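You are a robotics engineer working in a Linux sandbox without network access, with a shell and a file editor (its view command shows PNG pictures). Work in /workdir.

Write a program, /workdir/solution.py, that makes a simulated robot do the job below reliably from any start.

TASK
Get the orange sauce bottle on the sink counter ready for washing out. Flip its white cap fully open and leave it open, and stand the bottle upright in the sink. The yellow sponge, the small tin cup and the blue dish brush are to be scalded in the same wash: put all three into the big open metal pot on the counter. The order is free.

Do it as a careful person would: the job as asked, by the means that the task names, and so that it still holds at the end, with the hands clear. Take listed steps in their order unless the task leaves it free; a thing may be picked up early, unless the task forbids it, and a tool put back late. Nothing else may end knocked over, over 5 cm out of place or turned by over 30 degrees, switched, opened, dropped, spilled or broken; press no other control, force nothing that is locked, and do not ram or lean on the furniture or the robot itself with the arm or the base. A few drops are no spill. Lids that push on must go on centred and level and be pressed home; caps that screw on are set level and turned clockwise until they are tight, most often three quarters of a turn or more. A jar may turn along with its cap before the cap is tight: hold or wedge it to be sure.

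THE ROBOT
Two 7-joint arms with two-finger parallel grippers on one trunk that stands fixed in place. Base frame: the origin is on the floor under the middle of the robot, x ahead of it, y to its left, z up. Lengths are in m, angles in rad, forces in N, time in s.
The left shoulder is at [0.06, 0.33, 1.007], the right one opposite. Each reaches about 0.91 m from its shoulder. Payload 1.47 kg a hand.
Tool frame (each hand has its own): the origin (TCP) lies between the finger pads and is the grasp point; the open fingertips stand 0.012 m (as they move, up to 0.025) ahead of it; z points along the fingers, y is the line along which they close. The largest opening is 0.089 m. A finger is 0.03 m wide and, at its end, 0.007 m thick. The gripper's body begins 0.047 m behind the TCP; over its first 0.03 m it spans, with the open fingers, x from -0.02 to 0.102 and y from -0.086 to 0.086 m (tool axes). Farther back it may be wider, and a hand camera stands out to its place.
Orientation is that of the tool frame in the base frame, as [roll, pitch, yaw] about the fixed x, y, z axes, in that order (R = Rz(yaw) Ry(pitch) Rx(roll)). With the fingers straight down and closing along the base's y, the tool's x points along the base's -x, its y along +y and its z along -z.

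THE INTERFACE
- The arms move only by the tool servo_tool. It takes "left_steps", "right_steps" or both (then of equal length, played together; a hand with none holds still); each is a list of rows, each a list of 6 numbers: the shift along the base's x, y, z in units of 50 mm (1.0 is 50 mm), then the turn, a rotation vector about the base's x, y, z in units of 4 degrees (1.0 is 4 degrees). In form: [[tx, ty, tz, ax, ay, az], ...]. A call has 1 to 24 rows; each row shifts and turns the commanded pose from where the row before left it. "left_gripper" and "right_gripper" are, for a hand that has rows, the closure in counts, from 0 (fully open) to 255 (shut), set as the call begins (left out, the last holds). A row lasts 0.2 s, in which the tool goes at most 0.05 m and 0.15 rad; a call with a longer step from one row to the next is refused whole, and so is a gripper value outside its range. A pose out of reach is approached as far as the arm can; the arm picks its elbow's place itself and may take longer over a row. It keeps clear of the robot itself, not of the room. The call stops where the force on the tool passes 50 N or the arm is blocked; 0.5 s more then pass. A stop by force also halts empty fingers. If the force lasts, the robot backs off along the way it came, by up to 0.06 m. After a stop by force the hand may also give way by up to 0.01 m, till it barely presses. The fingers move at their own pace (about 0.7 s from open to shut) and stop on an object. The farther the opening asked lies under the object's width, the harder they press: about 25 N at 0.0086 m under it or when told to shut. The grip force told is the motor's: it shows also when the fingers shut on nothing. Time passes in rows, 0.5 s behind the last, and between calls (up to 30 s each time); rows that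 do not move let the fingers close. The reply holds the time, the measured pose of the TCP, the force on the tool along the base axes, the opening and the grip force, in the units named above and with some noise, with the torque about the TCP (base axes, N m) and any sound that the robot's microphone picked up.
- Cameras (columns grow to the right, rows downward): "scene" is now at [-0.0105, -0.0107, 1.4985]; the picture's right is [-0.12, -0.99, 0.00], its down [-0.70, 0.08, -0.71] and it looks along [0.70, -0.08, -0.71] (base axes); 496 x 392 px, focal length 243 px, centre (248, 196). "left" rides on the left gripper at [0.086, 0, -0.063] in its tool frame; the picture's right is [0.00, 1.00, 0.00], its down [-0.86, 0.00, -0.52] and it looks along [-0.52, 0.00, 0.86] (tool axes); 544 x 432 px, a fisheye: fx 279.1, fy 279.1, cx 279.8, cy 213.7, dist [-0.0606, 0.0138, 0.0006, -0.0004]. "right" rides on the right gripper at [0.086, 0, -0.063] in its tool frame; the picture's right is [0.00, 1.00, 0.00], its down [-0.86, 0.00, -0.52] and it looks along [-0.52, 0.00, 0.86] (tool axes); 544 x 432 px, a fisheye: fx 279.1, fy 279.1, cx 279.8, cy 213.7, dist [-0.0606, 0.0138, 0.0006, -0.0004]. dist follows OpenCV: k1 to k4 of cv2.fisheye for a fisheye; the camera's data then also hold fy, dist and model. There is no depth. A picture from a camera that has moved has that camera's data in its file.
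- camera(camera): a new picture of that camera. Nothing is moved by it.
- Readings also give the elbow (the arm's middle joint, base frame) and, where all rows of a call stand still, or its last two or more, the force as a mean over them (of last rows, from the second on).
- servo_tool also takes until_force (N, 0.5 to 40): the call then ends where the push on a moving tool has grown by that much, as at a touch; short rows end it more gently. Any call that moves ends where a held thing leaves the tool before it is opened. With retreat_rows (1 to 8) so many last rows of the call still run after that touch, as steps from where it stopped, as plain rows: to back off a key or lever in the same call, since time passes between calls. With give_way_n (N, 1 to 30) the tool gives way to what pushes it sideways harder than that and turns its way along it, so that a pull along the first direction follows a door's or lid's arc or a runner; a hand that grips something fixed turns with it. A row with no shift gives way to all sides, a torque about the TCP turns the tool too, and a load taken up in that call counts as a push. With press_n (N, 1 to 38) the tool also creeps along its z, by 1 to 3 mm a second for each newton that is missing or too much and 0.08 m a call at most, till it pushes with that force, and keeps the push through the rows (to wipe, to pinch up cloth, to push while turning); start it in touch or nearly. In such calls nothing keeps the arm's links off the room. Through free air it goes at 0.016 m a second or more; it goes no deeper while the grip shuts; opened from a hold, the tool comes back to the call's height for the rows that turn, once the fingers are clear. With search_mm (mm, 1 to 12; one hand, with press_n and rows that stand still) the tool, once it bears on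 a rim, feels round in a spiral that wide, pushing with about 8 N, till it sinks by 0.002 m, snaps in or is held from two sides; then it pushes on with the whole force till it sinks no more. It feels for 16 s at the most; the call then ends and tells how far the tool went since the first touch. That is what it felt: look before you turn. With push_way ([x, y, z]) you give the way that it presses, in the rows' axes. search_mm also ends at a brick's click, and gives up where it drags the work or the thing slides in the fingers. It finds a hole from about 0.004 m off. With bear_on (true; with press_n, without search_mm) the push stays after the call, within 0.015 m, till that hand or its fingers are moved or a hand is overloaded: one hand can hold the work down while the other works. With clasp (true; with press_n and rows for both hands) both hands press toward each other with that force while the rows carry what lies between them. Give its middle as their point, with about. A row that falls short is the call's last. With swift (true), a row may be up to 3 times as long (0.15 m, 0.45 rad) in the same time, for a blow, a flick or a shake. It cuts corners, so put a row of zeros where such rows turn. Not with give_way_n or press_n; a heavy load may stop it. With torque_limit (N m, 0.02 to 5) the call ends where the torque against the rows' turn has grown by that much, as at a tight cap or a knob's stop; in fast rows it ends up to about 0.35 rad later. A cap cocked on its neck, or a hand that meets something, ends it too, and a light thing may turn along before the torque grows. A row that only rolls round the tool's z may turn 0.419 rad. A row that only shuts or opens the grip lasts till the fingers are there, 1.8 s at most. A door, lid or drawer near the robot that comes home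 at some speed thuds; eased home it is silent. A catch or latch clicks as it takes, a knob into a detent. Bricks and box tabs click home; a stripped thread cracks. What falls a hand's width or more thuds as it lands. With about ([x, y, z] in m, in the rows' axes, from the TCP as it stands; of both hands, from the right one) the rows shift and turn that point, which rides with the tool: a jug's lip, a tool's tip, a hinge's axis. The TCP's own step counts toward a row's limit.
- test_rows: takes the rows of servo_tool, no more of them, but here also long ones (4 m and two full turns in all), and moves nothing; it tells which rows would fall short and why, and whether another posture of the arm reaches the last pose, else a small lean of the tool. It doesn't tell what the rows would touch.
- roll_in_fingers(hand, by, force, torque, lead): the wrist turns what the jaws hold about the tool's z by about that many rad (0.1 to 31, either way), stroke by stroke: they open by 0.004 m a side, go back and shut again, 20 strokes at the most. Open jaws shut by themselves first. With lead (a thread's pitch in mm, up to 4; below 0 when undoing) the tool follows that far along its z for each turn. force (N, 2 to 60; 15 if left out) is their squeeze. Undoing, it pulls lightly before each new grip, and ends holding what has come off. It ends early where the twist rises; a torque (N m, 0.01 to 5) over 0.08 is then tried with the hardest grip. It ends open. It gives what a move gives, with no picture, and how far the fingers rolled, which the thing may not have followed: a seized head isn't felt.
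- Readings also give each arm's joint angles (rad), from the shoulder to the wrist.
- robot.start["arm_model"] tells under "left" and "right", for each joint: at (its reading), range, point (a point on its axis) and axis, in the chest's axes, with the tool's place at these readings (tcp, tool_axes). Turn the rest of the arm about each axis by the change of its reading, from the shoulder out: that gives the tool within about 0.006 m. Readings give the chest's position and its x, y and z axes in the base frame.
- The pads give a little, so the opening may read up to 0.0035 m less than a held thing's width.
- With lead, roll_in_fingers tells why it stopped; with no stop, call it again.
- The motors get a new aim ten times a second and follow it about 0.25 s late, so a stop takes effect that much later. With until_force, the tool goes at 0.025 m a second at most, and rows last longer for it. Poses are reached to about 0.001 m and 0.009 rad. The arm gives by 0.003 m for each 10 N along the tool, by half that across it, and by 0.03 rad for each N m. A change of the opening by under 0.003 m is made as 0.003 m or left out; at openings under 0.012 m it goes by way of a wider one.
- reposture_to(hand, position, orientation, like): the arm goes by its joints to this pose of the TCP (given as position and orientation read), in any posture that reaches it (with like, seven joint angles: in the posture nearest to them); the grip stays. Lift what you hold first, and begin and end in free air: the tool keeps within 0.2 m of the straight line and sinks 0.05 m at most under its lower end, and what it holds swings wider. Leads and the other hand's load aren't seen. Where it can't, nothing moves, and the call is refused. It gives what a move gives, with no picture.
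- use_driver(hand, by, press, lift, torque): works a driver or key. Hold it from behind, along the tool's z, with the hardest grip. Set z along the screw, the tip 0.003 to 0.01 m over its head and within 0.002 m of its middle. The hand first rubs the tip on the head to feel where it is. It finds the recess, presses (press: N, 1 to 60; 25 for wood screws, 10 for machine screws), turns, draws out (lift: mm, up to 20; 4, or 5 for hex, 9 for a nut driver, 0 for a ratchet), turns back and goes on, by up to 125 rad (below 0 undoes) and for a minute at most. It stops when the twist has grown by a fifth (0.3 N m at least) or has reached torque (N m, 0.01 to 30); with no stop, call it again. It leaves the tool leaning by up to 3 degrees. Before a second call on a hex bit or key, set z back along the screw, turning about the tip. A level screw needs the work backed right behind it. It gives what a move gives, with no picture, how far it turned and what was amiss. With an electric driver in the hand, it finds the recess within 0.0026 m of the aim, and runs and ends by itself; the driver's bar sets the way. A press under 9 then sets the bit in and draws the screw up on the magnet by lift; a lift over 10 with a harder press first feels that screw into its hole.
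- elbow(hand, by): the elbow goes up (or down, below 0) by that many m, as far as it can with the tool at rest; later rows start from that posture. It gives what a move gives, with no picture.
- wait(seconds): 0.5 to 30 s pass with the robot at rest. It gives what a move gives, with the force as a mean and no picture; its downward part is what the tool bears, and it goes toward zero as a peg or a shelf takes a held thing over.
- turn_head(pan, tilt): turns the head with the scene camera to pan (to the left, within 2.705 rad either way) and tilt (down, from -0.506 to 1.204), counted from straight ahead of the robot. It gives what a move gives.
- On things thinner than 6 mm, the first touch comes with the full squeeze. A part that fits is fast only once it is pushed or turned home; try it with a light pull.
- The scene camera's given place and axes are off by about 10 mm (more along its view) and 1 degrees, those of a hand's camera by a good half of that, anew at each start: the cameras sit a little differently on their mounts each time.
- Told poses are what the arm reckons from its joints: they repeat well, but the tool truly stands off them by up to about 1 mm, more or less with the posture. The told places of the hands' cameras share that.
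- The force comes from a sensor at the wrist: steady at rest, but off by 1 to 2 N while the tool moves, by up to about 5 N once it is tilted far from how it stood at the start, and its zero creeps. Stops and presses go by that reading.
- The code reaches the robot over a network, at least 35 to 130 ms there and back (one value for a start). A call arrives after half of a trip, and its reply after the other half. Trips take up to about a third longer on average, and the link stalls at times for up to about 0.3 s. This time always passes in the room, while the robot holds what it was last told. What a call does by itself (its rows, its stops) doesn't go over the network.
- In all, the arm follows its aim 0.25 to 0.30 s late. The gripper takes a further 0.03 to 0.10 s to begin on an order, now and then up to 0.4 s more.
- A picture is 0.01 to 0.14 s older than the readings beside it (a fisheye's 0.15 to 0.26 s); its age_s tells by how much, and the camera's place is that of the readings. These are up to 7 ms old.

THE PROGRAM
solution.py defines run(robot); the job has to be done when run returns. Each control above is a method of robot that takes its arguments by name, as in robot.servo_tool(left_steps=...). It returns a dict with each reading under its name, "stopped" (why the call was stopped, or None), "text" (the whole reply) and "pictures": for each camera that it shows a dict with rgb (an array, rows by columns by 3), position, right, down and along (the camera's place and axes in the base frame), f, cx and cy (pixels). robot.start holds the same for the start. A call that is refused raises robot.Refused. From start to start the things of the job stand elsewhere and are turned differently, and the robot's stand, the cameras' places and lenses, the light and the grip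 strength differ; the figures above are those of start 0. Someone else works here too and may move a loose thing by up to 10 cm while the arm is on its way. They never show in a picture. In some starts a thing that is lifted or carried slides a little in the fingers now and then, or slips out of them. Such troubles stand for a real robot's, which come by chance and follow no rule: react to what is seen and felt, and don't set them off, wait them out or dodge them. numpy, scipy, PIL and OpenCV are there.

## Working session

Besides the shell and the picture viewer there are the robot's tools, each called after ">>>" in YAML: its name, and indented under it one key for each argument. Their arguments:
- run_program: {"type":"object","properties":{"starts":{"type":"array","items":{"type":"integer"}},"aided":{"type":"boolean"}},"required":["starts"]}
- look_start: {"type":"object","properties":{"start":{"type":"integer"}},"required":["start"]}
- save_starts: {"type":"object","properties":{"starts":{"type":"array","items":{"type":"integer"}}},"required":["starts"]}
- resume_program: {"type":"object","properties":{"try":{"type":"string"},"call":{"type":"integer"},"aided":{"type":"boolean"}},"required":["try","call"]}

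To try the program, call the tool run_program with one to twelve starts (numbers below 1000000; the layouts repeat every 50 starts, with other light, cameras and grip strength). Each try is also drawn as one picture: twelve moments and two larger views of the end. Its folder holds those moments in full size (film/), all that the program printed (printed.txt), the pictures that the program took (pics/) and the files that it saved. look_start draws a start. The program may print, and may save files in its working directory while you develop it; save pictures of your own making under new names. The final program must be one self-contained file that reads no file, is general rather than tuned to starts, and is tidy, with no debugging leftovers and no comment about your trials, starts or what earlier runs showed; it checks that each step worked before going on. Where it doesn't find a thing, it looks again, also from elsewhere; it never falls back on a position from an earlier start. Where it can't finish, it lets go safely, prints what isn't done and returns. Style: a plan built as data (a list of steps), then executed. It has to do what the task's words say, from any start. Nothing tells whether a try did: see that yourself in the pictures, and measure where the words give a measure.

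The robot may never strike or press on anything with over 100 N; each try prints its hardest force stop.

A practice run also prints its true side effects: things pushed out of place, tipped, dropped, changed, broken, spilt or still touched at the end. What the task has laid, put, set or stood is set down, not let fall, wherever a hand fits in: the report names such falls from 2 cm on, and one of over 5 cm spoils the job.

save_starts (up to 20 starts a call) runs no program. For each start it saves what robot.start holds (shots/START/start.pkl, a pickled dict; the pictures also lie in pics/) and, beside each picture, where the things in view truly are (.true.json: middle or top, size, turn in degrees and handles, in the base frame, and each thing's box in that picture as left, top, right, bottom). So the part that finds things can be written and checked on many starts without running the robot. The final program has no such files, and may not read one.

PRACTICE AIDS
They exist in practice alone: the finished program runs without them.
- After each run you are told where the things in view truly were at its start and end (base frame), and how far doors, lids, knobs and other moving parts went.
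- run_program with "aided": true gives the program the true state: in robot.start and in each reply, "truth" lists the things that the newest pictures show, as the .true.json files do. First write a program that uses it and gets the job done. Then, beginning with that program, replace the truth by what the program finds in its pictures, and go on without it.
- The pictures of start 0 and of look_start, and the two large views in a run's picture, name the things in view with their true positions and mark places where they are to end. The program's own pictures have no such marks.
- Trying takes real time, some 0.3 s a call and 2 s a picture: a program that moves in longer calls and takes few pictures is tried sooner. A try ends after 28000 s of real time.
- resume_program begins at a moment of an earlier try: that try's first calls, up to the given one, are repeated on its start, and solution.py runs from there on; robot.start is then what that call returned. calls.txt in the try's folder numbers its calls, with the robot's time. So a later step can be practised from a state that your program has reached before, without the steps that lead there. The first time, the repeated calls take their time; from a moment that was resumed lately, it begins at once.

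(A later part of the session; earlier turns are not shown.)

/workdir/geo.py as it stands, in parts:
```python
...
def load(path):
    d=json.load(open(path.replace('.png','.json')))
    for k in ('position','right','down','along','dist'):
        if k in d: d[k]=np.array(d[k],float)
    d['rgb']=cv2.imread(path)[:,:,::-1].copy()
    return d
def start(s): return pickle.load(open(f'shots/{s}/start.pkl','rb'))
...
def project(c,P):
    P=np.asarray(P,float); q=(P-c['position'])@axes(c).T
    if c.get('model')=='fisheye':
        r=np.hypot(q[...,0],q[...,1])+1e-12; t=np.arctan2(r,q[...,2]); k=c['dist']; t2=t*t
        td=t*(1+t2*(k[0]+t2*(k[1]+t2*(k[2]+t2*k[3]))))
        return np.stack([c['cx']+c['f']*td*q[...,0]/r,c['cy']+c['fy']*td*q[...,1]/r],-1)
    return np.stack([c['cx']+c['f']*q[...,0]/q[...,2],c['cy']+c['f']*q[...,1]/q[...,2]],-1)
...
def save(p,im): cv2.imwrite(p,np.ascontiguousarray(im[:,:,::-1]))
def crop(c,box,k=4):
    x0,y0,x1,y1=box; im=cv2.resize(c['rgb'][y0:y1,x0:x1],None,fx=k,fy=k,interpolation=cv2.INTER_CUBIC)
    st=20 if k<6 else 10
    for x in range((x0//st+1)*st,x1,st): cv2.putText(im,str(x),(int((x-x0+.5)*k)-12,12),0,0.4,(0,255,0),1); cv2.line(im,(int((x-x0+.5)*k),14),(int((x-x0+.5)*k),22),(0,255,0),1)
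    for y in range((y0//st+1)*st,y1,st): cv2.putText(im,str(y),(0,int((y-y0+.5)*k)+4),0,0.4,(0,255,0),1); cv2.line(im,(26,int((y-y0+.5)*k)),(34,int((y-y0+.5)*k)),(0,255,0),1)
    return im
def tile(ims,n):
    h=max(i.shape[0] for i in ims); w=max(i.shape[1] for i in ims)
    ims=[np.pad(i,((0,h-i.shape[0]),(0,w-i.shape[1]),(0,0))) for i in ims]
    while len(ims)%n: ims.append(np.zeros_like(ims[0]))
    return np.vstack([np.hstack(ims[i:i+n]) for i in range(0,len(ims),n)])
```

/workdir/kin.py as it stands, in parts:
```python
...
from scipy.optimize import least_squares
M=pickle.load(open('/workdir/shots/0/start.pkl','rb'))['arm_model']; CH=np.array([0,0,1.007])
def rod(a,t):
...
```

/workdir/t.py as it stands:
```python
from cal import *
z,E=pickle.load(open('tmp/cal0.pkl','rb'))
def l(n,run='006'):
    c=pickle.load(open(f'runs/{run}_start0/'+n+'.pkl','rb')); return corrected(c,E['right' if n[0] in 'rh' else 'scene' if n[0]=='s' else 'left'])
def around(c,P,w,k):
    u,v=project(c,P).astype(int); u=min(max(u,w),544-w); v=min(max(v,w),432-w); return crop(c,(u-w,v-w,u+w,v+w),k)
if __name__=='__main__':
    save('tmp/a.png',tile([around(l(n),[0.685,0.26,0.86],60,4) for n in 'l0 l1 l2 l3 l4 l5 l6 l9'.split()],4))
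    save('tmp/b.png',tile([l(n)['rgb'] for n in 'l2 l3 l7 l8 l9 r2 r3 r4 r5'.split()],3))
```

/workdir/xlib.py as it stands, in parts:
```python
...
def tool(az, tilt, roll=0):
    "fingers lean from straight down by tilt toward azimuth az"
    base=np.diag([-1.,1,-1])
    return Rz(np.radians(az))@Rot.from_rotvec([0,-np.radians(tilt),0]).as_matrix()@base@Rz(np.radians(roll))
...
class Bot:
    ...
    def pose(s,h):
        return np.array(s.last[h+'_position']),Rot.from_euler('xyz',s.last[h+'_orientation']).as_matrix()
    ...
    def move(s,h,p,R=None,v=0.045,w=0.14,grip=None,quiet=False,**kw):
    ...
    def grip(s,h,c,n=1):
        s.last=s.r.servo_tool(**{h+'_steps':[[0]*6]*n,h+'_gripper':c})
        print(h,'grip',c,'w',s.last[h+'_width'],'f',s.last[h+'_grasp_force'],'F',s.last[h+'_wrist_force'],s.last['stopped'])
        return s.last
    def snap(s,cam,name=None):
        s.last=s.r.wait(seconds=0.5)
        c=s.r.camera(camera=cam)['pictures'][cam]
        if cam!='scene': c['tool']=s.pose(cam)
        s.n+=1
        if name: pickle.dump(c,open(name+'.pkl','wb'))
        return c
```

View /workdir/tmp/a.png

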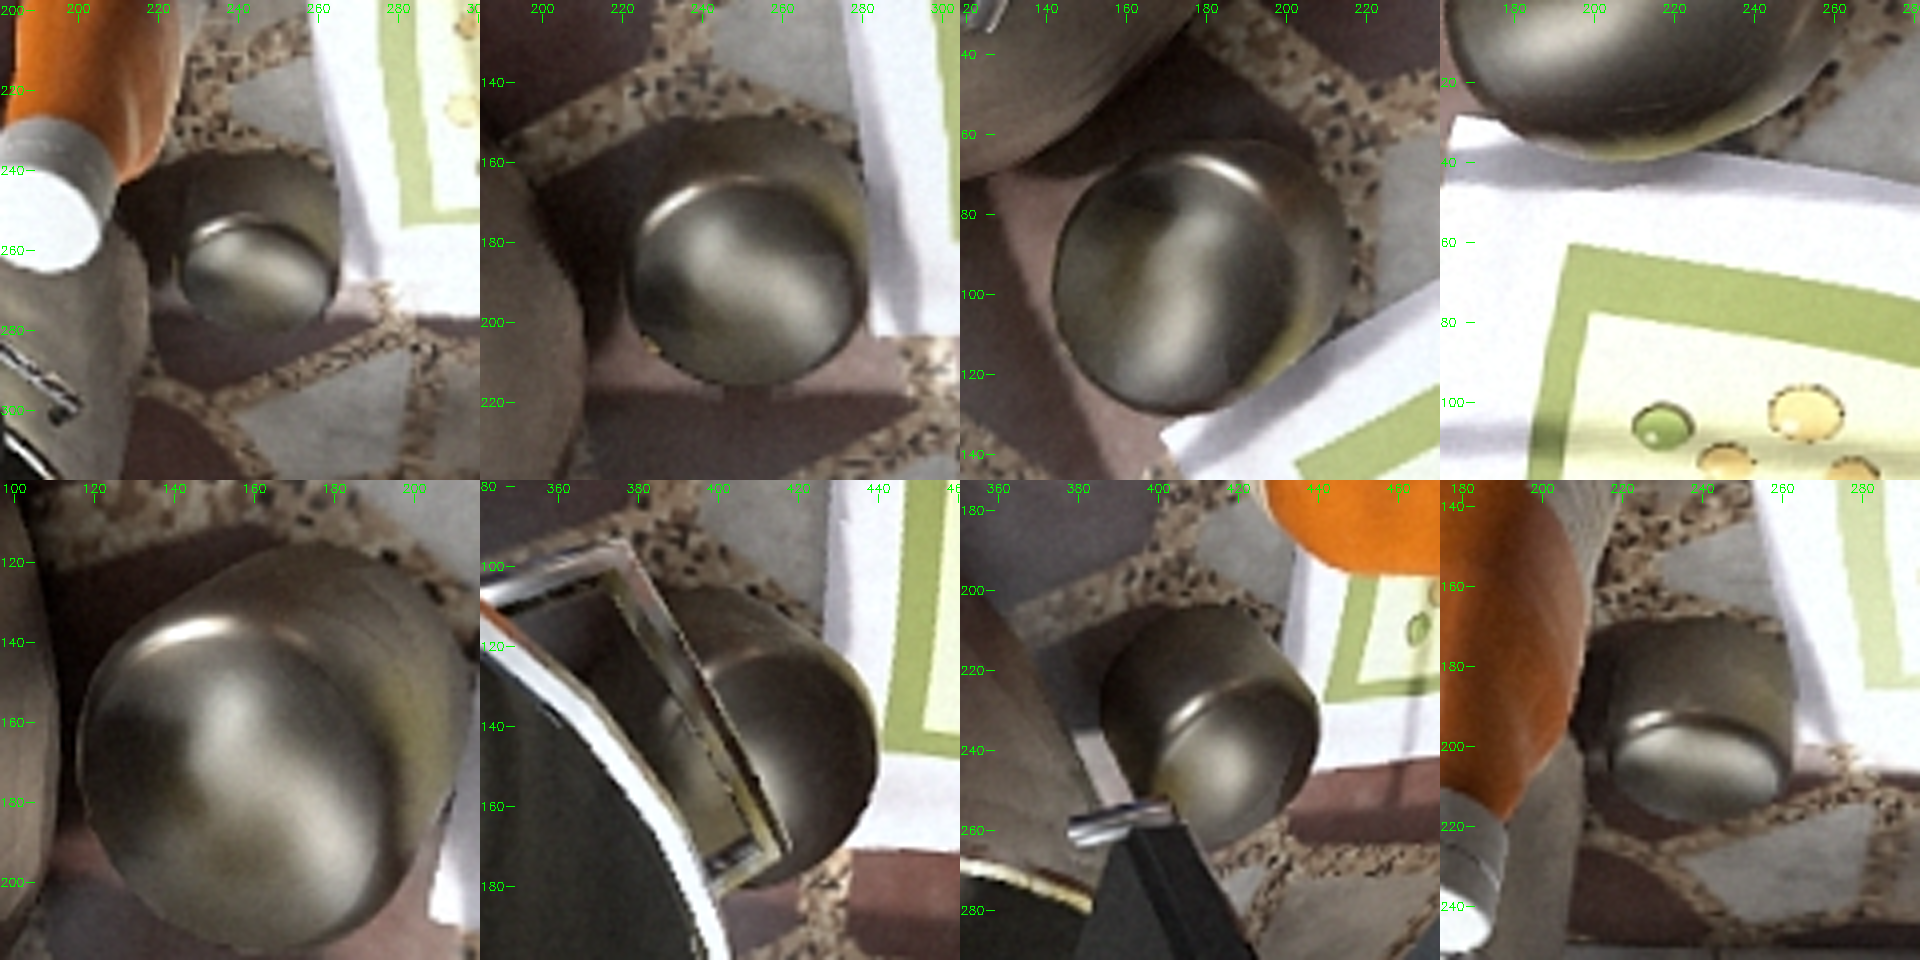

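View /workdir/tmp/b.png

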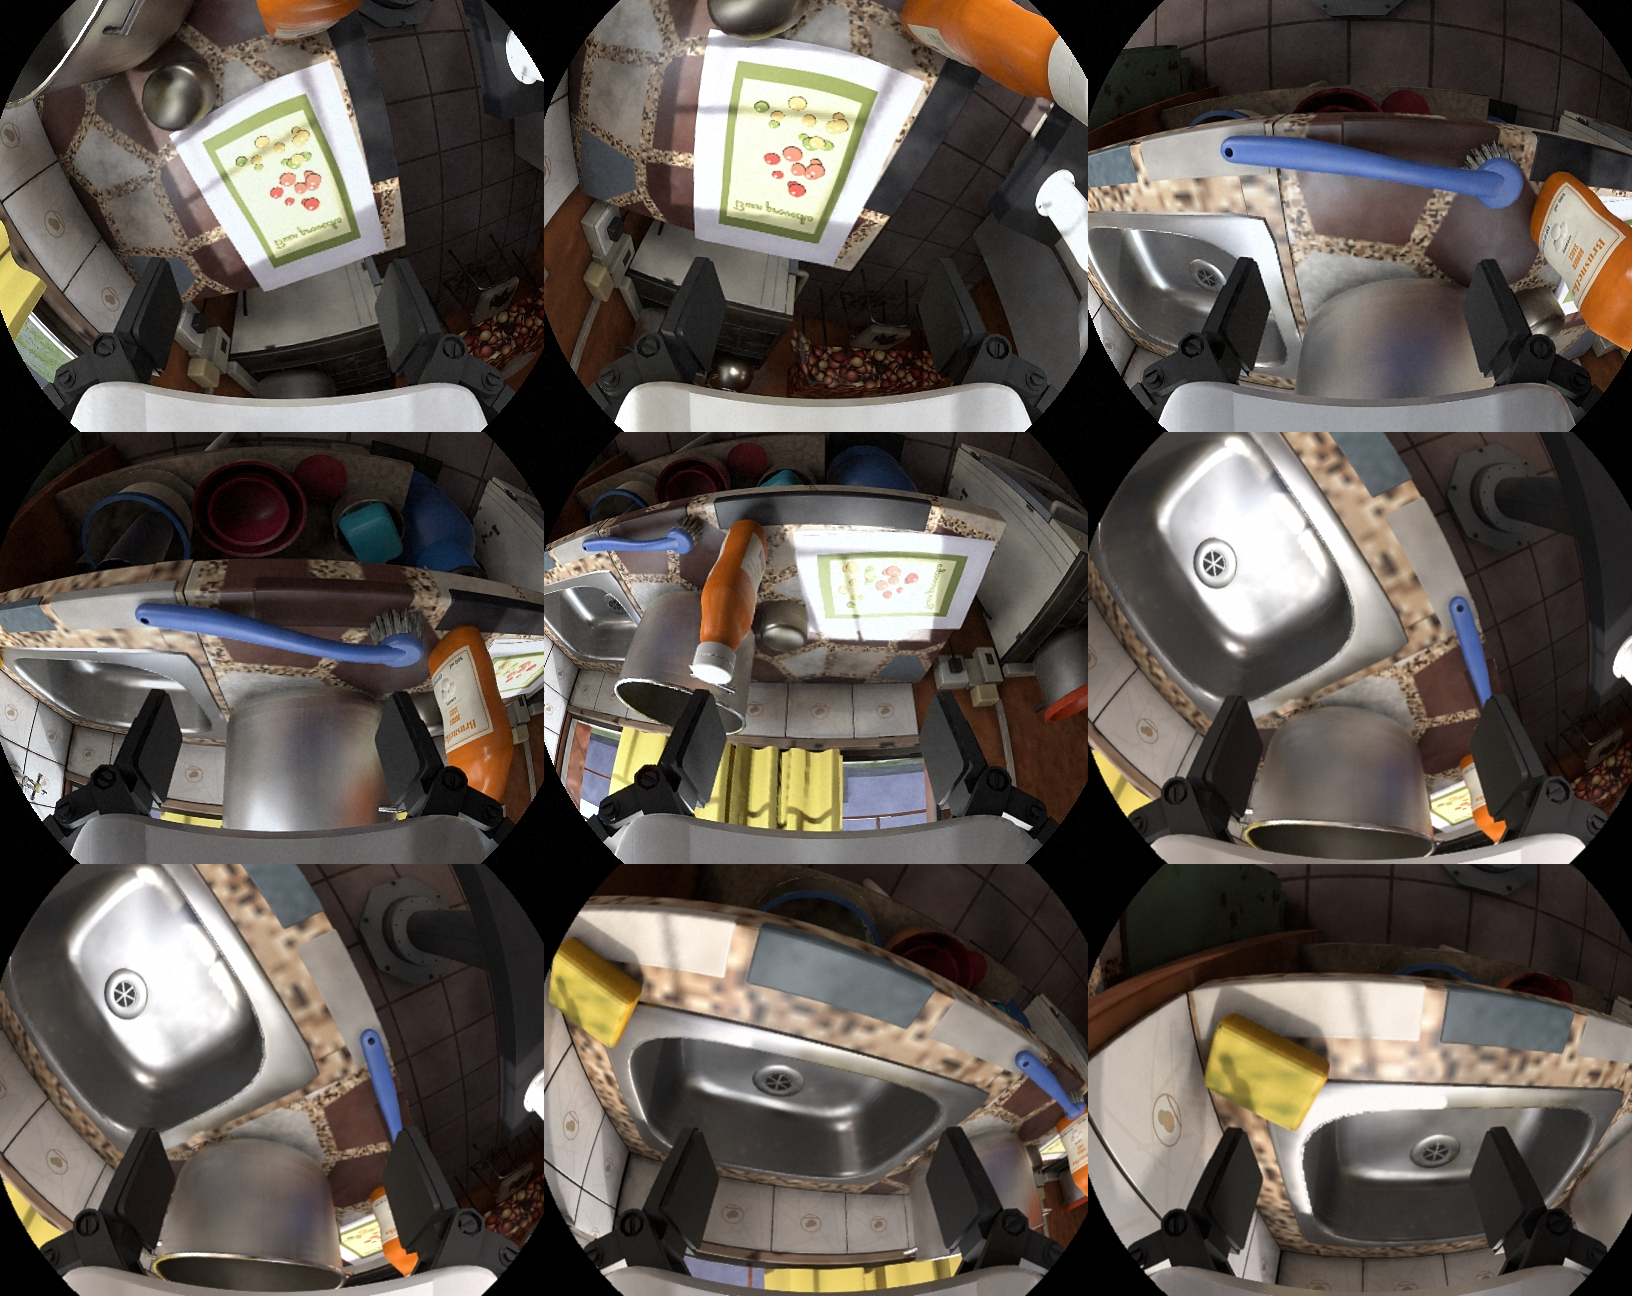

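```bash
cd /workdir; cat > m.py <<'EOF'
from t import *
from scipy.optimize import minimize
from scipy.ndimage import map_coordinates
def prep(c,s=1.0):
    im=np.sqrt(c['rgb'].astype(np.float32)+4); im=cv2.GaussianBlur(im,(0,0),s)
    c['gx']=cv2.Sobel(im,-1,1,0)/8; c['gy']=cv2.Sobel(im,-1,0,1)/8; return c
def circle(x,y,z,r,n=72):
    a=np.arange(n)*2*np.pi/n; return np.c_[x+r*np.cos(a),y+r*np.sin(a),np.full(n,z)]
def outline(c,P,n=80):
    uv=project(c,P).astype(np.float32); h=cv2.convexHull(uv)[:,0]; h=np.vstack([h,h[:1]])
    s=np.r_[0,np.cumsum(np.linalg.norm(np.diff(h,axis=0),axis=1))]; t=np.arange(n)*s[-1]/n
    return np.c_[np.interp(t,s,h[:,0]),np.interp(t,s,h[:,1])]
def score(c,uv):
    t=np.roll(uv,-1,0)-np.roll(uv,1,0); t/=np.linalg.norm(t,axis=1)[:,None]
    g=np.array([map_coordinates(c['gx'][...,k],uv.T[::-1],order=1)*t[:,1]-map_coordinates(c['gy'][...,k],uv.T[::-1],order=1)*t[:,0] for k in range(3)])
    return np.mean(np.sqrt(np.linalg.norm(g,axis=0)))
def draw(c,uv,box,k,im=None,col=(0,255,0)):
    im=crop(c,box,k) if im is None else im
    for p in uv: cv2.circle(im,tuple(np.round((p-box[:2]+.5)*k).astype(int)),1,col,-1)
    return im
def fit(f,x0,step):
    x0=np.array(x0,float)
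    for _ in range(3):
        x0=minimize(lambda x:-f(x),x0,method='Nelder-Mead',options=dict(initial_simplex=np.vstack([x0,x0+np.diag(np.ones(len(x0))*step)]),xatol=5e-5)).x
    return x0
if __name__=='__main__':
    V=[prep(l(n)) for n in 'l0 l1 l2 l4 l6 l9'.split()]
    cup=lambda p: np.vstack([circle(p[0],p[1],0.83,p[2]),circle(p[0],p[1],0.83+p[3]-0.008,p[4]),circle(p[0],p[1],0.83+p[3],p[4]-0.008)])
    p=fit(lambda p:sum(score(c,outline(c,cup(p))) for c in V),[0.685,0.26,0.033,0.06,0.033],0.003); print('cup',p)
    ims=[]
    for c in V:
        uv=outline(c,cup(p)); u,v=uv.mean(0).astype(int); ims.append(draw(c,uv,np.array([u-60,v-60,u+60,v+60]),4))
    save('tmp/a.png',tile(ims,3))
    V=[prep(l(n)) for n in 'l0 l1 l5 l6 l9 s0'.split()]
    p=fit(lambda p:sum(score(c,project(c,circle(*p,120))) for c in V),[0.735,0.08,0.99,0.12],0.005); print('pot',p)
    save('tmp/b.png',tile([draw(c,np.vstack([project(c,circle(*p,60)),project(c,circle(p[0],p[1],0.83,p[3],60))]),np.array([0,0,544,432]),1) for c in V],3))
    print('drain',tri([(l('r2'),(126,132)),(l('r4'),(233,217)),(l('r5'),(348,289)),(l('l6'),(131,221))]))
EOF
python3 m.py
```

```text
cup [0.6901378  0.26727058 0.04008034 0.05665603 0.03923343]
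pot [0.72390356 0.08490545 1.01287237 0.11727159]
drain (array([ 0.77338495, -0.27384017,  0.7000029 ]), [[-0.6, 0.5], [1.4, 0.4], [-0.8, -1.4], [-0.5, 0.4]])
```

View /workdir/tmp/a.png

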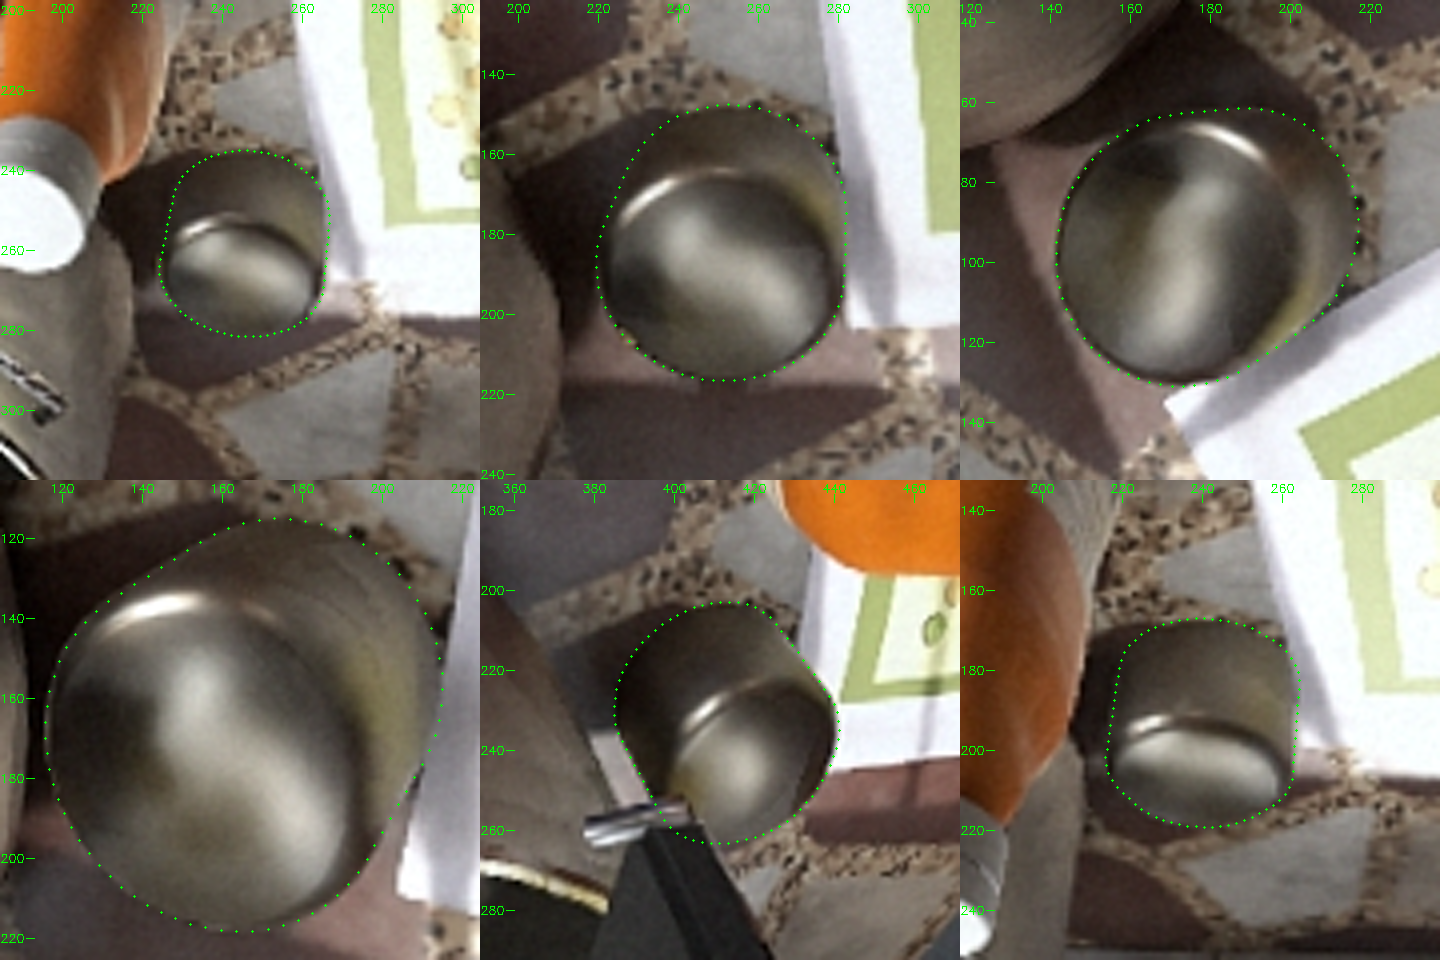

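View /workdir/tmp/b.png

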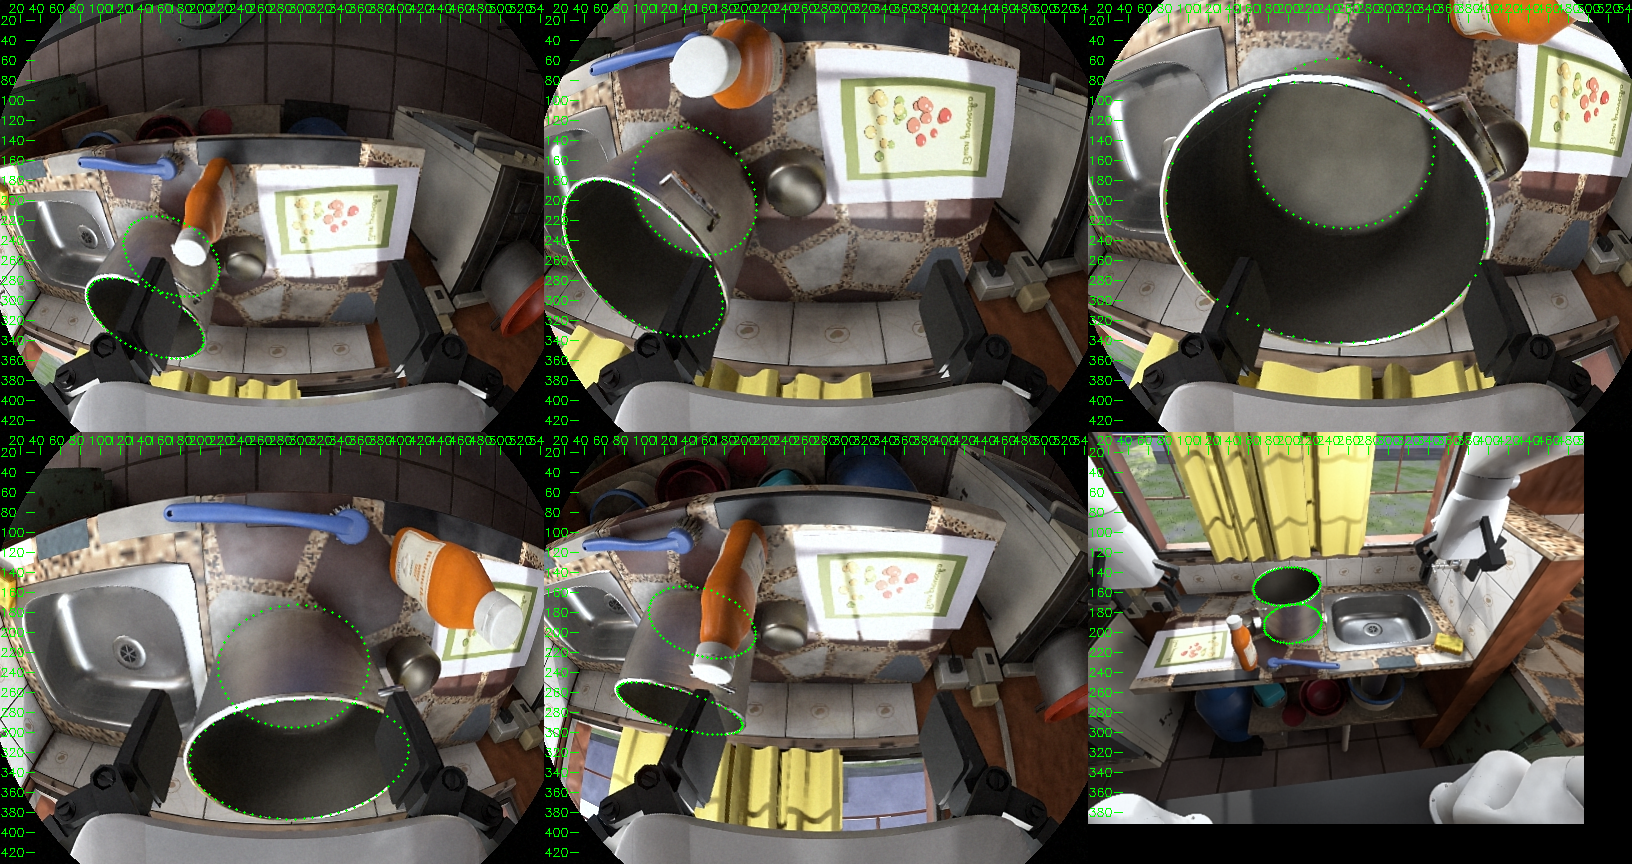

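```bash
cd /workdir; cat > m2.py <<'EOF'
from m import *
def plane(c,o,u,v,ur,vr,res):
    us=np.arange(ur[0],ur[1],res); vs=np.arange(vr[1],vr[0],-res); U,V=np.meshgrid(us,vs)
    P=np.array(o)+U[...,None]*np.array(u)+V[...,None]*np.array(v); uv=project(c,P).astype(np.float32)
    im=cv2.remap(c['rgb'],uv[...,0],uv[...,1],cv2.INTER_CUBIC)
    for a in np.arange(np.ceil(ur[0]*100),ur[1]*100):
        for b in np.arange(np.ceil(vr[0]*100),vr[1]*100):
            cv2.circle(im,(int(round((a/100-ur[0])/res)),int(round((vr[1]-b/100)/res))),2 if a%5==0 and b%5==0 else 1,(0,255,0),-1)
    return im
if __name__=='__main__':
    V=[prep(l(n,'004')) for n in 'c0 c1 c2 c3 c4 c5'.split()]+[prep(l(n)) for n in 'l0 l1 l6 l9'.split()]
    p=fit(lambda p:sum(score(c,project(c,circle(*p))) for c in V),[0.531,0.231,1.037,0.018],0.001); print('cap',p)
    o=[p[0],p[1],0.83]
    ims=[plane(l('h0','005'),o,[1,0,0],[0,0,1],(-.06,.06),(-.01,.22),0.0003),plane(l('l9'),o,[0,-1,0],[0,0,1],(-.06,.06),(-.01,.22),0.0003),plane(l('l8'),o,[1,0,0],[0,0,1],(-.06,.06),(-.01,.22),0.0003),plane(l('c1','004'),o,[0,-1,0],[0,0,1],(-.06,.06),(-.01,.22),0.0003),plane(l('c0','004'),[p[0],p[1],p[2]-0.012],[0,-1,0],[1,0,0],(-.06,.06),(-.06,.06),0.0003)]
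    save('tmp/a.png',tile(ims,5))
    print('tail hole',tri([(l('l7'),(141,151)),(l('l8'),(145,185)),(l('l6'),(171,82)),(l('r3'),(371,177))]))
    print('head',tri([(l('l7'),(412,184)),(l('l8'),(404,222)),(l('l6'),(350,95)),(l('l9'),(137,110))]))
    A=np.array([0.474,-0.065,0.83]); B=np.array([0.50,0.145,0.83]); u=(B-A)/np.linalg.norm(B-A)
    ims=[plane(l('l8'),A,u,[0,0,1],(-.03,.26),(-.02,.07),0.0003),plane(l('a7','005'),A,u,[0,0,1],(-.03,.26),(-.02,.07),0.0003),plane(l('l6'),A+[0,0,0.025],u,np.cross([0,0,1],u),(-.03,.26),(-.04,.04),0.0003),plane(l('r5'),[0.52,-0.49,0.86],[0,-1,0],[1,0,0],(-.08,.1),(-.07,.07),0.0004),plane(l('r1'),[0.52,-0.49,0.86],[0,-1,0],[1,0,0],(-.08,.1),(-.07,.07),0.0004),plane(l('r4'),[0.52,-0.49,0.86],[0,-1,0],[1,0,0],(-.08,.1),(-.07,.07),0.0004)]
    save('tmp/b.png',tile(ims,2))
EOF
python3 m2.py
```

```text
cap [0.5303288  0.22997009 1.03495725 0.01937789]
tail hole (array([ 0.47716004, -0.07023032,  0.84220847]), [[1.1, 0.1], [0.8, 1.7], [-0.4, -1.3], [-0.8, -0.8]])
head (array([0.49718712, 0.14288903, 0.86106456]), [[0.2, 1.5], [-2.2, -1.3], [2.5, 0.2], [-1.0, -0.4]])
```

View /workdir/tmp/a.png

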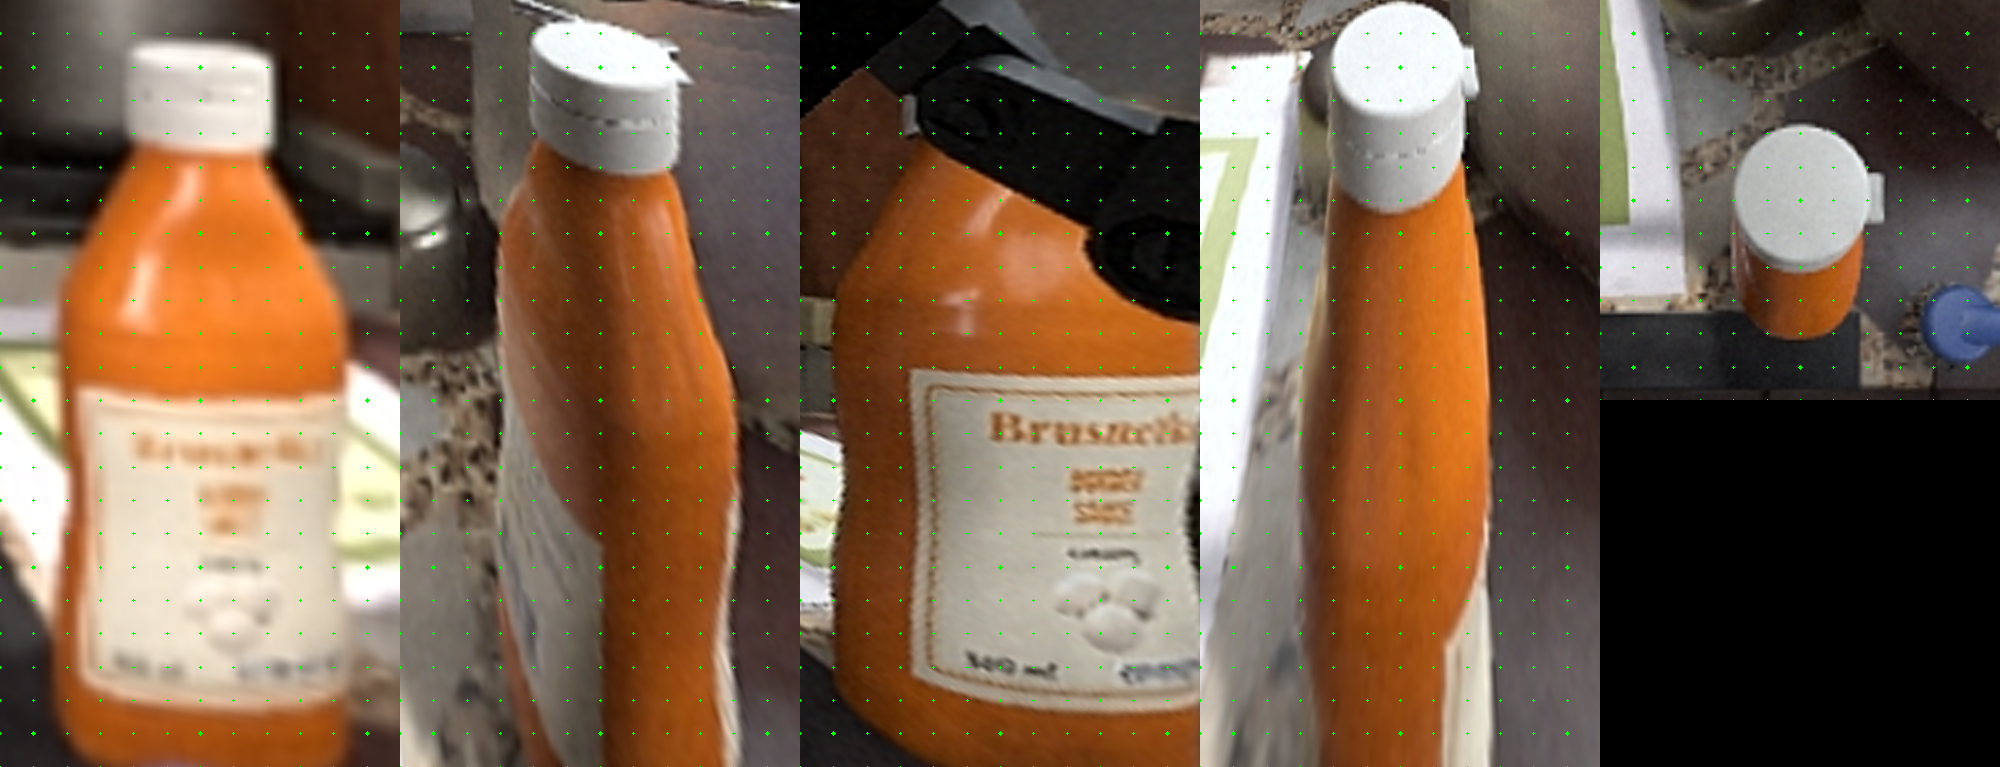

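View /workdir/tmp/b.png

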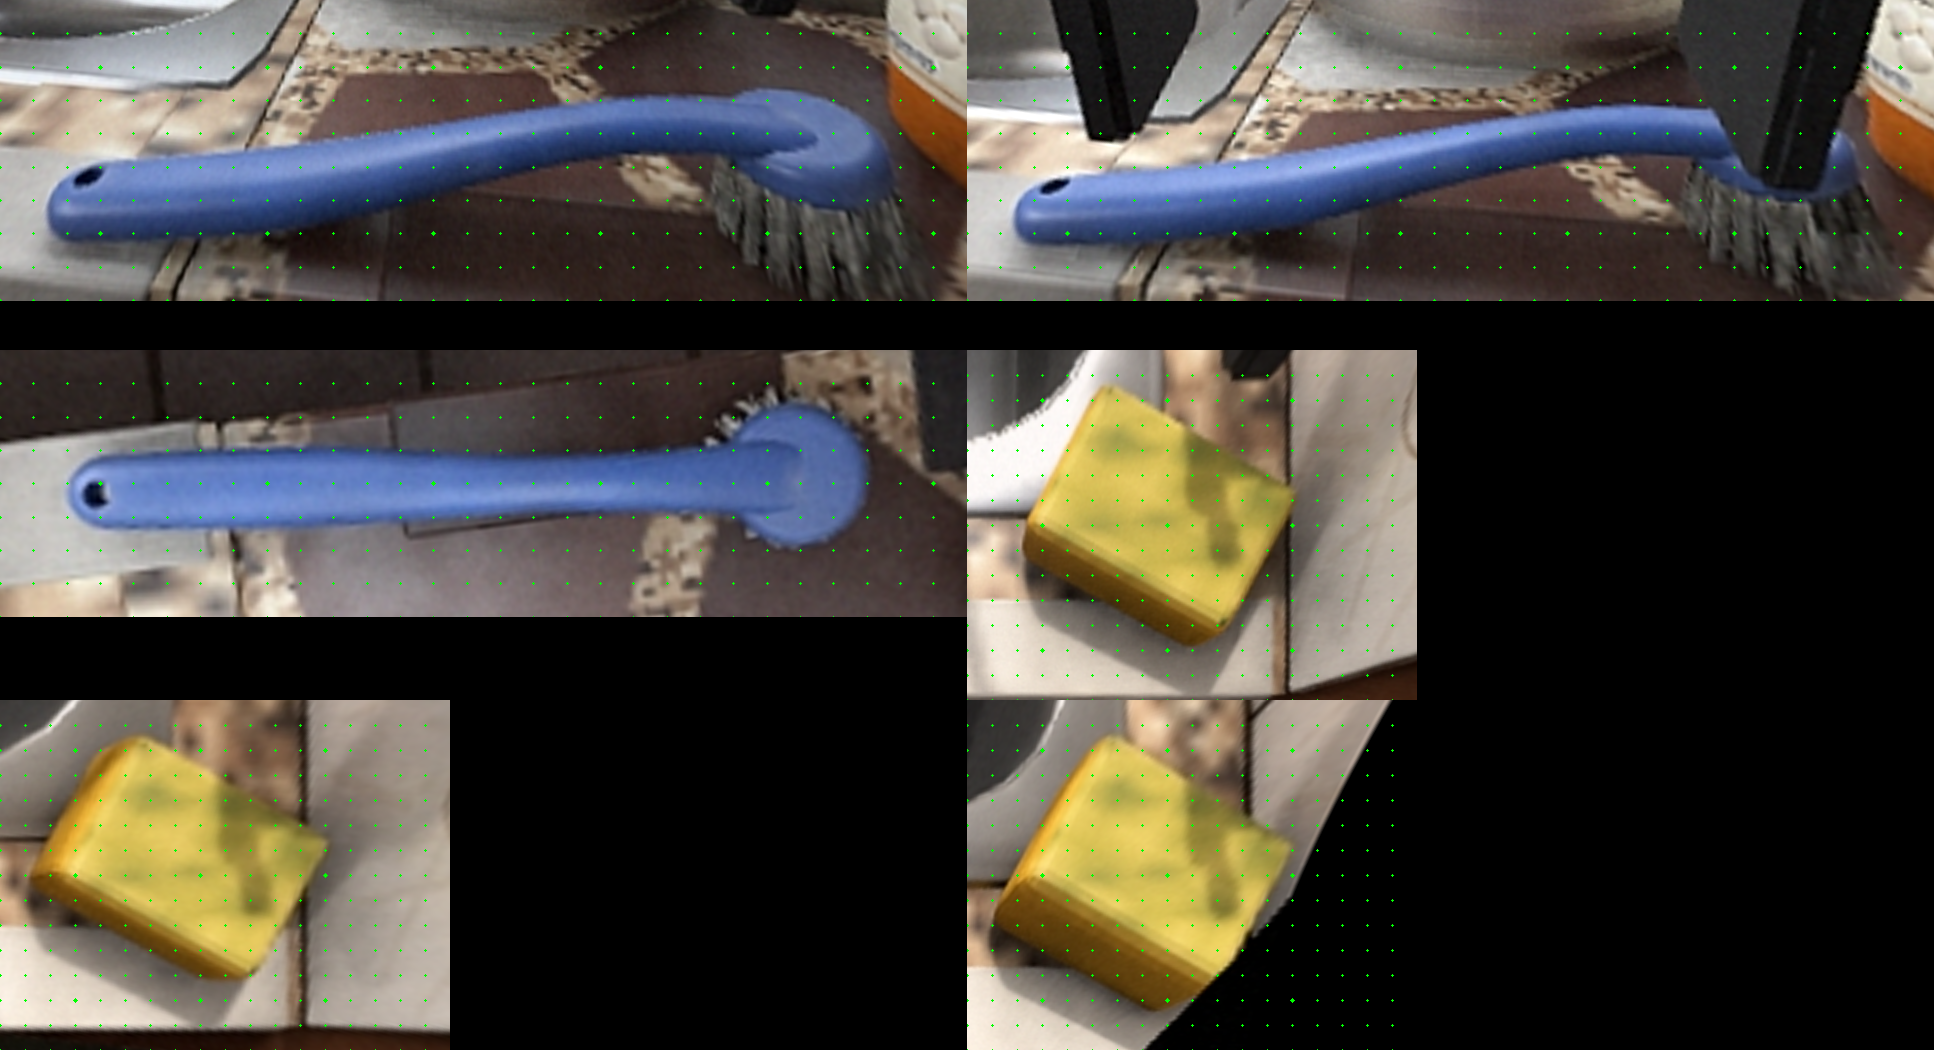

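```bash
cd /workdir; cat >> xlib.py <<'EOF'
from scipy.optimize import least_squares
def rod(a,t):
    K=np.array([[0,-a[2],a[1]],[a[2],0,-a[0]],[-a[1],a[0],0]]); return np.eye(3)+np.sin(t)*K+(1-np.cos(t))*K@K
def fk(m,q):
    R=np.eye(3); t=np.zeros(3); CH=np.array([0,0,1.007])
    for i in range(7):
        p=np.array(m['point'][i]); a=np.array(m['axis'][i]); a=a/np.linalg.norm(a)
        Ri=rod(a,q[i]-m['at'][i]); t=t+R@(p-Ri@p); R=R@Ri
    return R@np.array(m['tcp'])+t+CH, R@np.array(m['tool_axes']).T
def ik(m,p,R):
    rg=np.array(m['range']); best=None
    d=np.array(p)-m['point'][0]; q1=np.arctan2(d[1],d[0])*np.sign(m['axis'][0][2])
    for q7 in (0,-2,2):
      for q6 in (1.2,-0.3):
        q0=np.array([q1,0.2,0,1.7,0,q6,q7])
        def f(q):
            P,Q=fk(m,q); return np.r_[P-p,0.3*Rot.from_matrix(Q@R.T).as_rotvec(),0.004*q[2],0.001*q[4]]
        s=least_squares(f,q0,bounds=(rg[:,0]+.1,rg[:,1]-.1))
        if best is None or s.cost<best.cost: best=s
    return best.x,np.linalg.norm(best.fun[:6])
def jump(s,h,p,R):
    q,e=ik(MODEL[h],np.array(p,float),R)
    t=s.last['clock']
    s.last=s.r.reposture_to(hand=h,position=[float(v) for v in p],orientation=Rot.from_matrix(R).as_euler('xyz').tolist(),like=q.tolist())
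    print(h,'jump',np.round(p,3),'ik',np.round(q,2),round(e,4),'got',s.last[h+'_joint angles'],np.round(s.pose(h)[0]-p,4),s.last['stopped'],round(s.last['clock']-t,1))
Bot.jump=jump
def U(az): return np.array([np.cos(np.radians(az)),np.sin(np.radians(az)),0])
Z=np.array([0,0,1.])
EOF
python3 - <<'EOF'
import pickle
m=pickle.load(open('/workdir/shots/0/start.pkl','rb'))['arm_model']
open('/workdir/xlib.py','a').write('MODEL='+repr(m)+'\n')
EOF
cat > x1.py <<'EOF'
def run(robot):
    b=Bot(robot)
    B=np.array([0.5303,0.230,0.83])
    b.jump('right',[0.33,-0.15,1.15],tool(30,45,180))
    b.jump('left',B+Z*0.28,tool(90,0)); b.snap('left','t0')
    b.move('left',B+Z*0.2,v=0.02); b.snap('left','t1')
    b.grip('left',255); 
    b.move('left',B+Z*0.215,v=0.01); b.snap('left','t2'); print(b.last['text'])
    b.move('left',B+Z*0.215,tool(45,0))
    b.move('left',B+Z*0.19,v=0.004,until_force=3)
    b.grip('left',0); b.move('left',B+Z*0.27,v=0.02); b.snap('left','t3')
    b.move('left',B+Z*0.27-U(-45)*0.14)
    R=tool(-45,88,180)
    b.jump('left',B+Z*0.2-U(-45)*0.14,R)
    b.move('left',B+Z*0.11-U(-45)*0.12); b.snap('left','t4')
    b.move('left',B+Z*0.11-U(-45)*0.008,v=0.02); b.snap('left','t5')
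    b.grip('left',255); b.snap('left','t6'); b.snap('scene','t6s')
    R=tool(45,78,180)
    b.grip('right',255)
    b.jump('right',B+Z*0.2-U(45)*0.16,R); b.snap('right','t7')
    b.move('right',B+Z*0.175-U(45)*0.07,R,v=0.02); b.snap('right','t8'); b.snap('left','t8l')
EOF
cat xlib.py x1.py > solution.py; python3 -c "
from xlib import *
B=np.array([0.5303,0.230,0.83])
for h,p,R in (('right',[0.33,-0.15,1.15],tool(30,45,180)),('left',B+Z*0.28,tool(90,0)),('left',B+Z*0.11,tool(-45,88,180)),('right',B+Z*0.175-U(45)*0.07,tool(45,78,180))):
    print(R.round(2).T.tolist(),ik(MODEL[h],p,R))
"
```

```text
[[0.61, 0.35, 0.71], [0.5, -0.87, 0.0], [0.61, 0.35, -0.71]] (array([ 0.61185731, -1.12898073,  0.0101322 ,  2.65888451, -0.07987836,
        0.83040786,  0.12612873]), np.float64(6.999671067819995e-07))
[[-0.0, -1.0, 0.0], [-1.0, 0.0, 0.0], [0.0, 0.0, -1.0]] (array([ 2.09515825e-01,  2.07301734e-02, -1.46309540e-07,  1.60696769e+00,
       -1.13027657e-04,  1.51411175e+00, -1.36130689e+00]), np.float64(3.7746230804822077e-10))
[[0.02, -0.02, 1.0], [-0.71, -0.71, 0.0], [0.71, -0.71, -0.03]] (array([-0.24306905,  0.63334755, -0.01452963,  2.46990594, -1.04155881,
       -1.52381823,  0.03752926]), np.float64(6.335320661785612e-06))
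[[0.15, 0.15, 0.98], [0.71, -0.71, 0.0], [0.69, 0.69, -0.21]] (array([ 0.96452256,  0.45766157, -0.00285059,  2.18758541,  0.22557526,
       -0.87428358, -0.10782989]), np.float64(1.98926124691512e-06))
```

>>> run_program:
  starts: [0]

```text
start 0: the program ran to its end; ended at 46 s after 39 calls; force stops 0; side effects: ketchup bottle is still touched; picture: runs/007_start0/film.png
truly, at the start (base frame, m): 
truly, at the end (base frame, m): 
on: [-3.14, 0.0, -1.571]
left_wrist_force: [0.0, 0.0, -6.0]
left_mean force: [-0.04, 0.0, -6.07]
left_moment: [0.0, -0.01, 0.0]
left_width: 0.0396
left_grasp_force: 24.9
left_joint angles: [0.433, 0.003, -0.223, 1.813, 0.0, 1.323, -1.361]
left_elbow: [0.112, 0.319, 1.3]
right_position: [0.3303, -0.1503, 1.1496]
right_orientation: [3.14, -0.784, 0.523]
right_wrist_force: [0.1, -0.2, 0.2]
right_mean force: [0.18, -0.15, 0.13]
right_moment: [0.01, 0.03, 0.02]
right_width: 0.0888
right_grasp_force: 0.0
right_joint angles: [0.604, -1.127, 0.016, 2.658, -0.072, 0.831, 0.12]
right_elbow: [-0.1401, -0.4668, 1.18]
chest position: [0.0, 0.0, 1.007]
chest axes: [[1.0, 0.0, -0.0001], [0.0, 1.0, 0.0], [0.0001, 0.0, 1.0]]
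head pan, tilt: [-0.117, 0.784]
left move [0.53  0.23  1.045] err [0.0006 0.0004 0.    ] rot 0.1 F [-0.3, -0.1, -6.0] w 0.0396 stop None q [0.419, 0.007, -0.211, 1.81, 0.0, 1.328, -2.149]
left move [0.53 0.23 1.02] err [-0.0007  0.      0.0102] rot 0 F [-0.2, -0.1, -5.0] w 0.0396 stop stopped in row 6 (left hand): the force on the tool changed by as much as was asked; the commanded pose now lies on the row's line, as far along as the tool got q [0.417, 0.003, -0.208, 1.854, 0.0, 1.283, -2.145]
left grip 0 w 0.0883 f 0.0 F [0.0, 0.0, 0.0] None
left move [0.53 0.23 1.1 ] err [ 0.0002  0.0004 -0.0001] rot 0 F [0.1, -0.1, 0.0] w 0.0883 stop None q [0.408, 0.012, -0.202, 1.646, 0.003, 1.48, -2.147]
left move [0.431 0.329 1.1  ] err [ 0.0006 -0.0018  0.0009] rot 0 F [-0.1, 0.0, 0.0] w 0.0883 stop None q [0.335, -0.368, -0.26, 2.009, -0.094, 1.491, -2.258]
left jump [0.431 0.329 1.03 ] ik [-0.73  0.25 -0.01  2.65 -1.53 -1.53  0.25] 0.0 got [0.677, -1.41, -1.278, 2.955, 0.541, 0.297, -1.815] [-0.0006 -0.0003  0.    ] None 3.2
left move [0.445 0.315 0.94 ] err [0.0007 0.0011 0.0009] rot 0 F [-1.9, 0.0, 1.3] w 0.0883 stop None q [0.855, -1.468, -1.653, 2.93, 0.461, 0.164, -2.101]
left move [0.525 0.236 0.94 ] err [ 0.0002 -0.0009 -0.0005] rot 0 F [-1.9, 0.2, 1.3] w 0.0883 stop None q [1.433, -1.744, -1.649, 2.773, 0.4, -0.323, -2.121]
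left grip 255 w 0.0504 f 25.5 F [-1.7, 0.3, 1.5] None
right grip 255 w 0.0 f 19.6 F [0.3, 0.0, 0.1] None
right jump [0.417 0.117 1.03 ] ik [ 1.02  0.18 -0.    2.52  0.28 -0.94 -0.12] 0.0 got [0.929, 0.185, 0.091, 2.52, 0.283, -0.944, -0.136] [ 0.0003  0.0003 -0.0002] None 2.9
right move [0.481 0.181 1.005] err [ 0.0005  0.0001 -0.0005] rot 0.1 F [0.3, -0.3, 0.1] w 0.0 stop None q [0.967, 0.459, -0.009, 2.187, 0.22, -0.873, -0.101]
```

```bash
cd /workdir; head -12 runs/007_start0/printed.txt | cut -c1-220; tail -3 runs/007_start0/calls.txt; cat > v.py <<'EOF'
import sys
from geo import *
D=glob.glob(f'runs/{int(sys.argv[1]):03d}_*')[0]+'/'
n=int(sys.argv[2])
save('tmp/a.png',tile([pickle.load(open(D+k+'.pkl','rb'))['rgb'] for k in sys.argv[3:]],n))
EOF
python3 v.py 7 4 t0 t1 t2 t3 t4 t5 t6 t6s t7 t8 t8l
```

```text
right jump [ 0.33 -0.15  1.15] ik [ 0.61 -1.13  0.01  2.66 -0.08  0.83  0.13] 0.0 got [0.602, -1.131, 0.017, 2.662, -0.072, 0.827, 0.122] [ 0.0002 -0.0004 -0.0007] None 3.8
left jump [0.53 0.23 1.11] ik [ 0.21  0.02 -0.    1.61 -0.    1.51 -1.36] 0.0 got [0.44, 0.019, -0.234, 1.609, 0.003, 1.511, -1.363] [-0.0001  0.0005 -0.0002] None 2.3
left move [0.53 0.23 1.03] err [ 0.0001 -0.0002 -0.0001] rot 0 F [-0.3, 0.0, 0.3] w 0.0888 stop None q [0.433, 0.007, -0.223, 1.854, 0.0, 1.281, -1.361]
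left grip 255 w 0.0396 f 25.3 F [-0.7, 0.0, 0.2] None
left move [0.53  0.23  1.045] err [ 0.0002  0.0003 -0.0009] rot 0 F [-0.1, 0.1, -6.1] w 0.0396 stop None q [0.431, 0.005, -0.223, 1.812, 0.0, 1.325, -1.361]
clock: 13.5
left_position: [0.5308, 0.23, 1.0448]
left_orientation: [-3.14, 0.0, -1.571]
left_wrist_force: [0.0, 0.0, -6.0]
left_mean force: [-0.04, 0.0, -6.07]
left_moment: [0.0, -0.01, 0.0]
left_width: 0.0396
37 45.1 s camera
38 46.2 s wait
39 46.3 s camera
```

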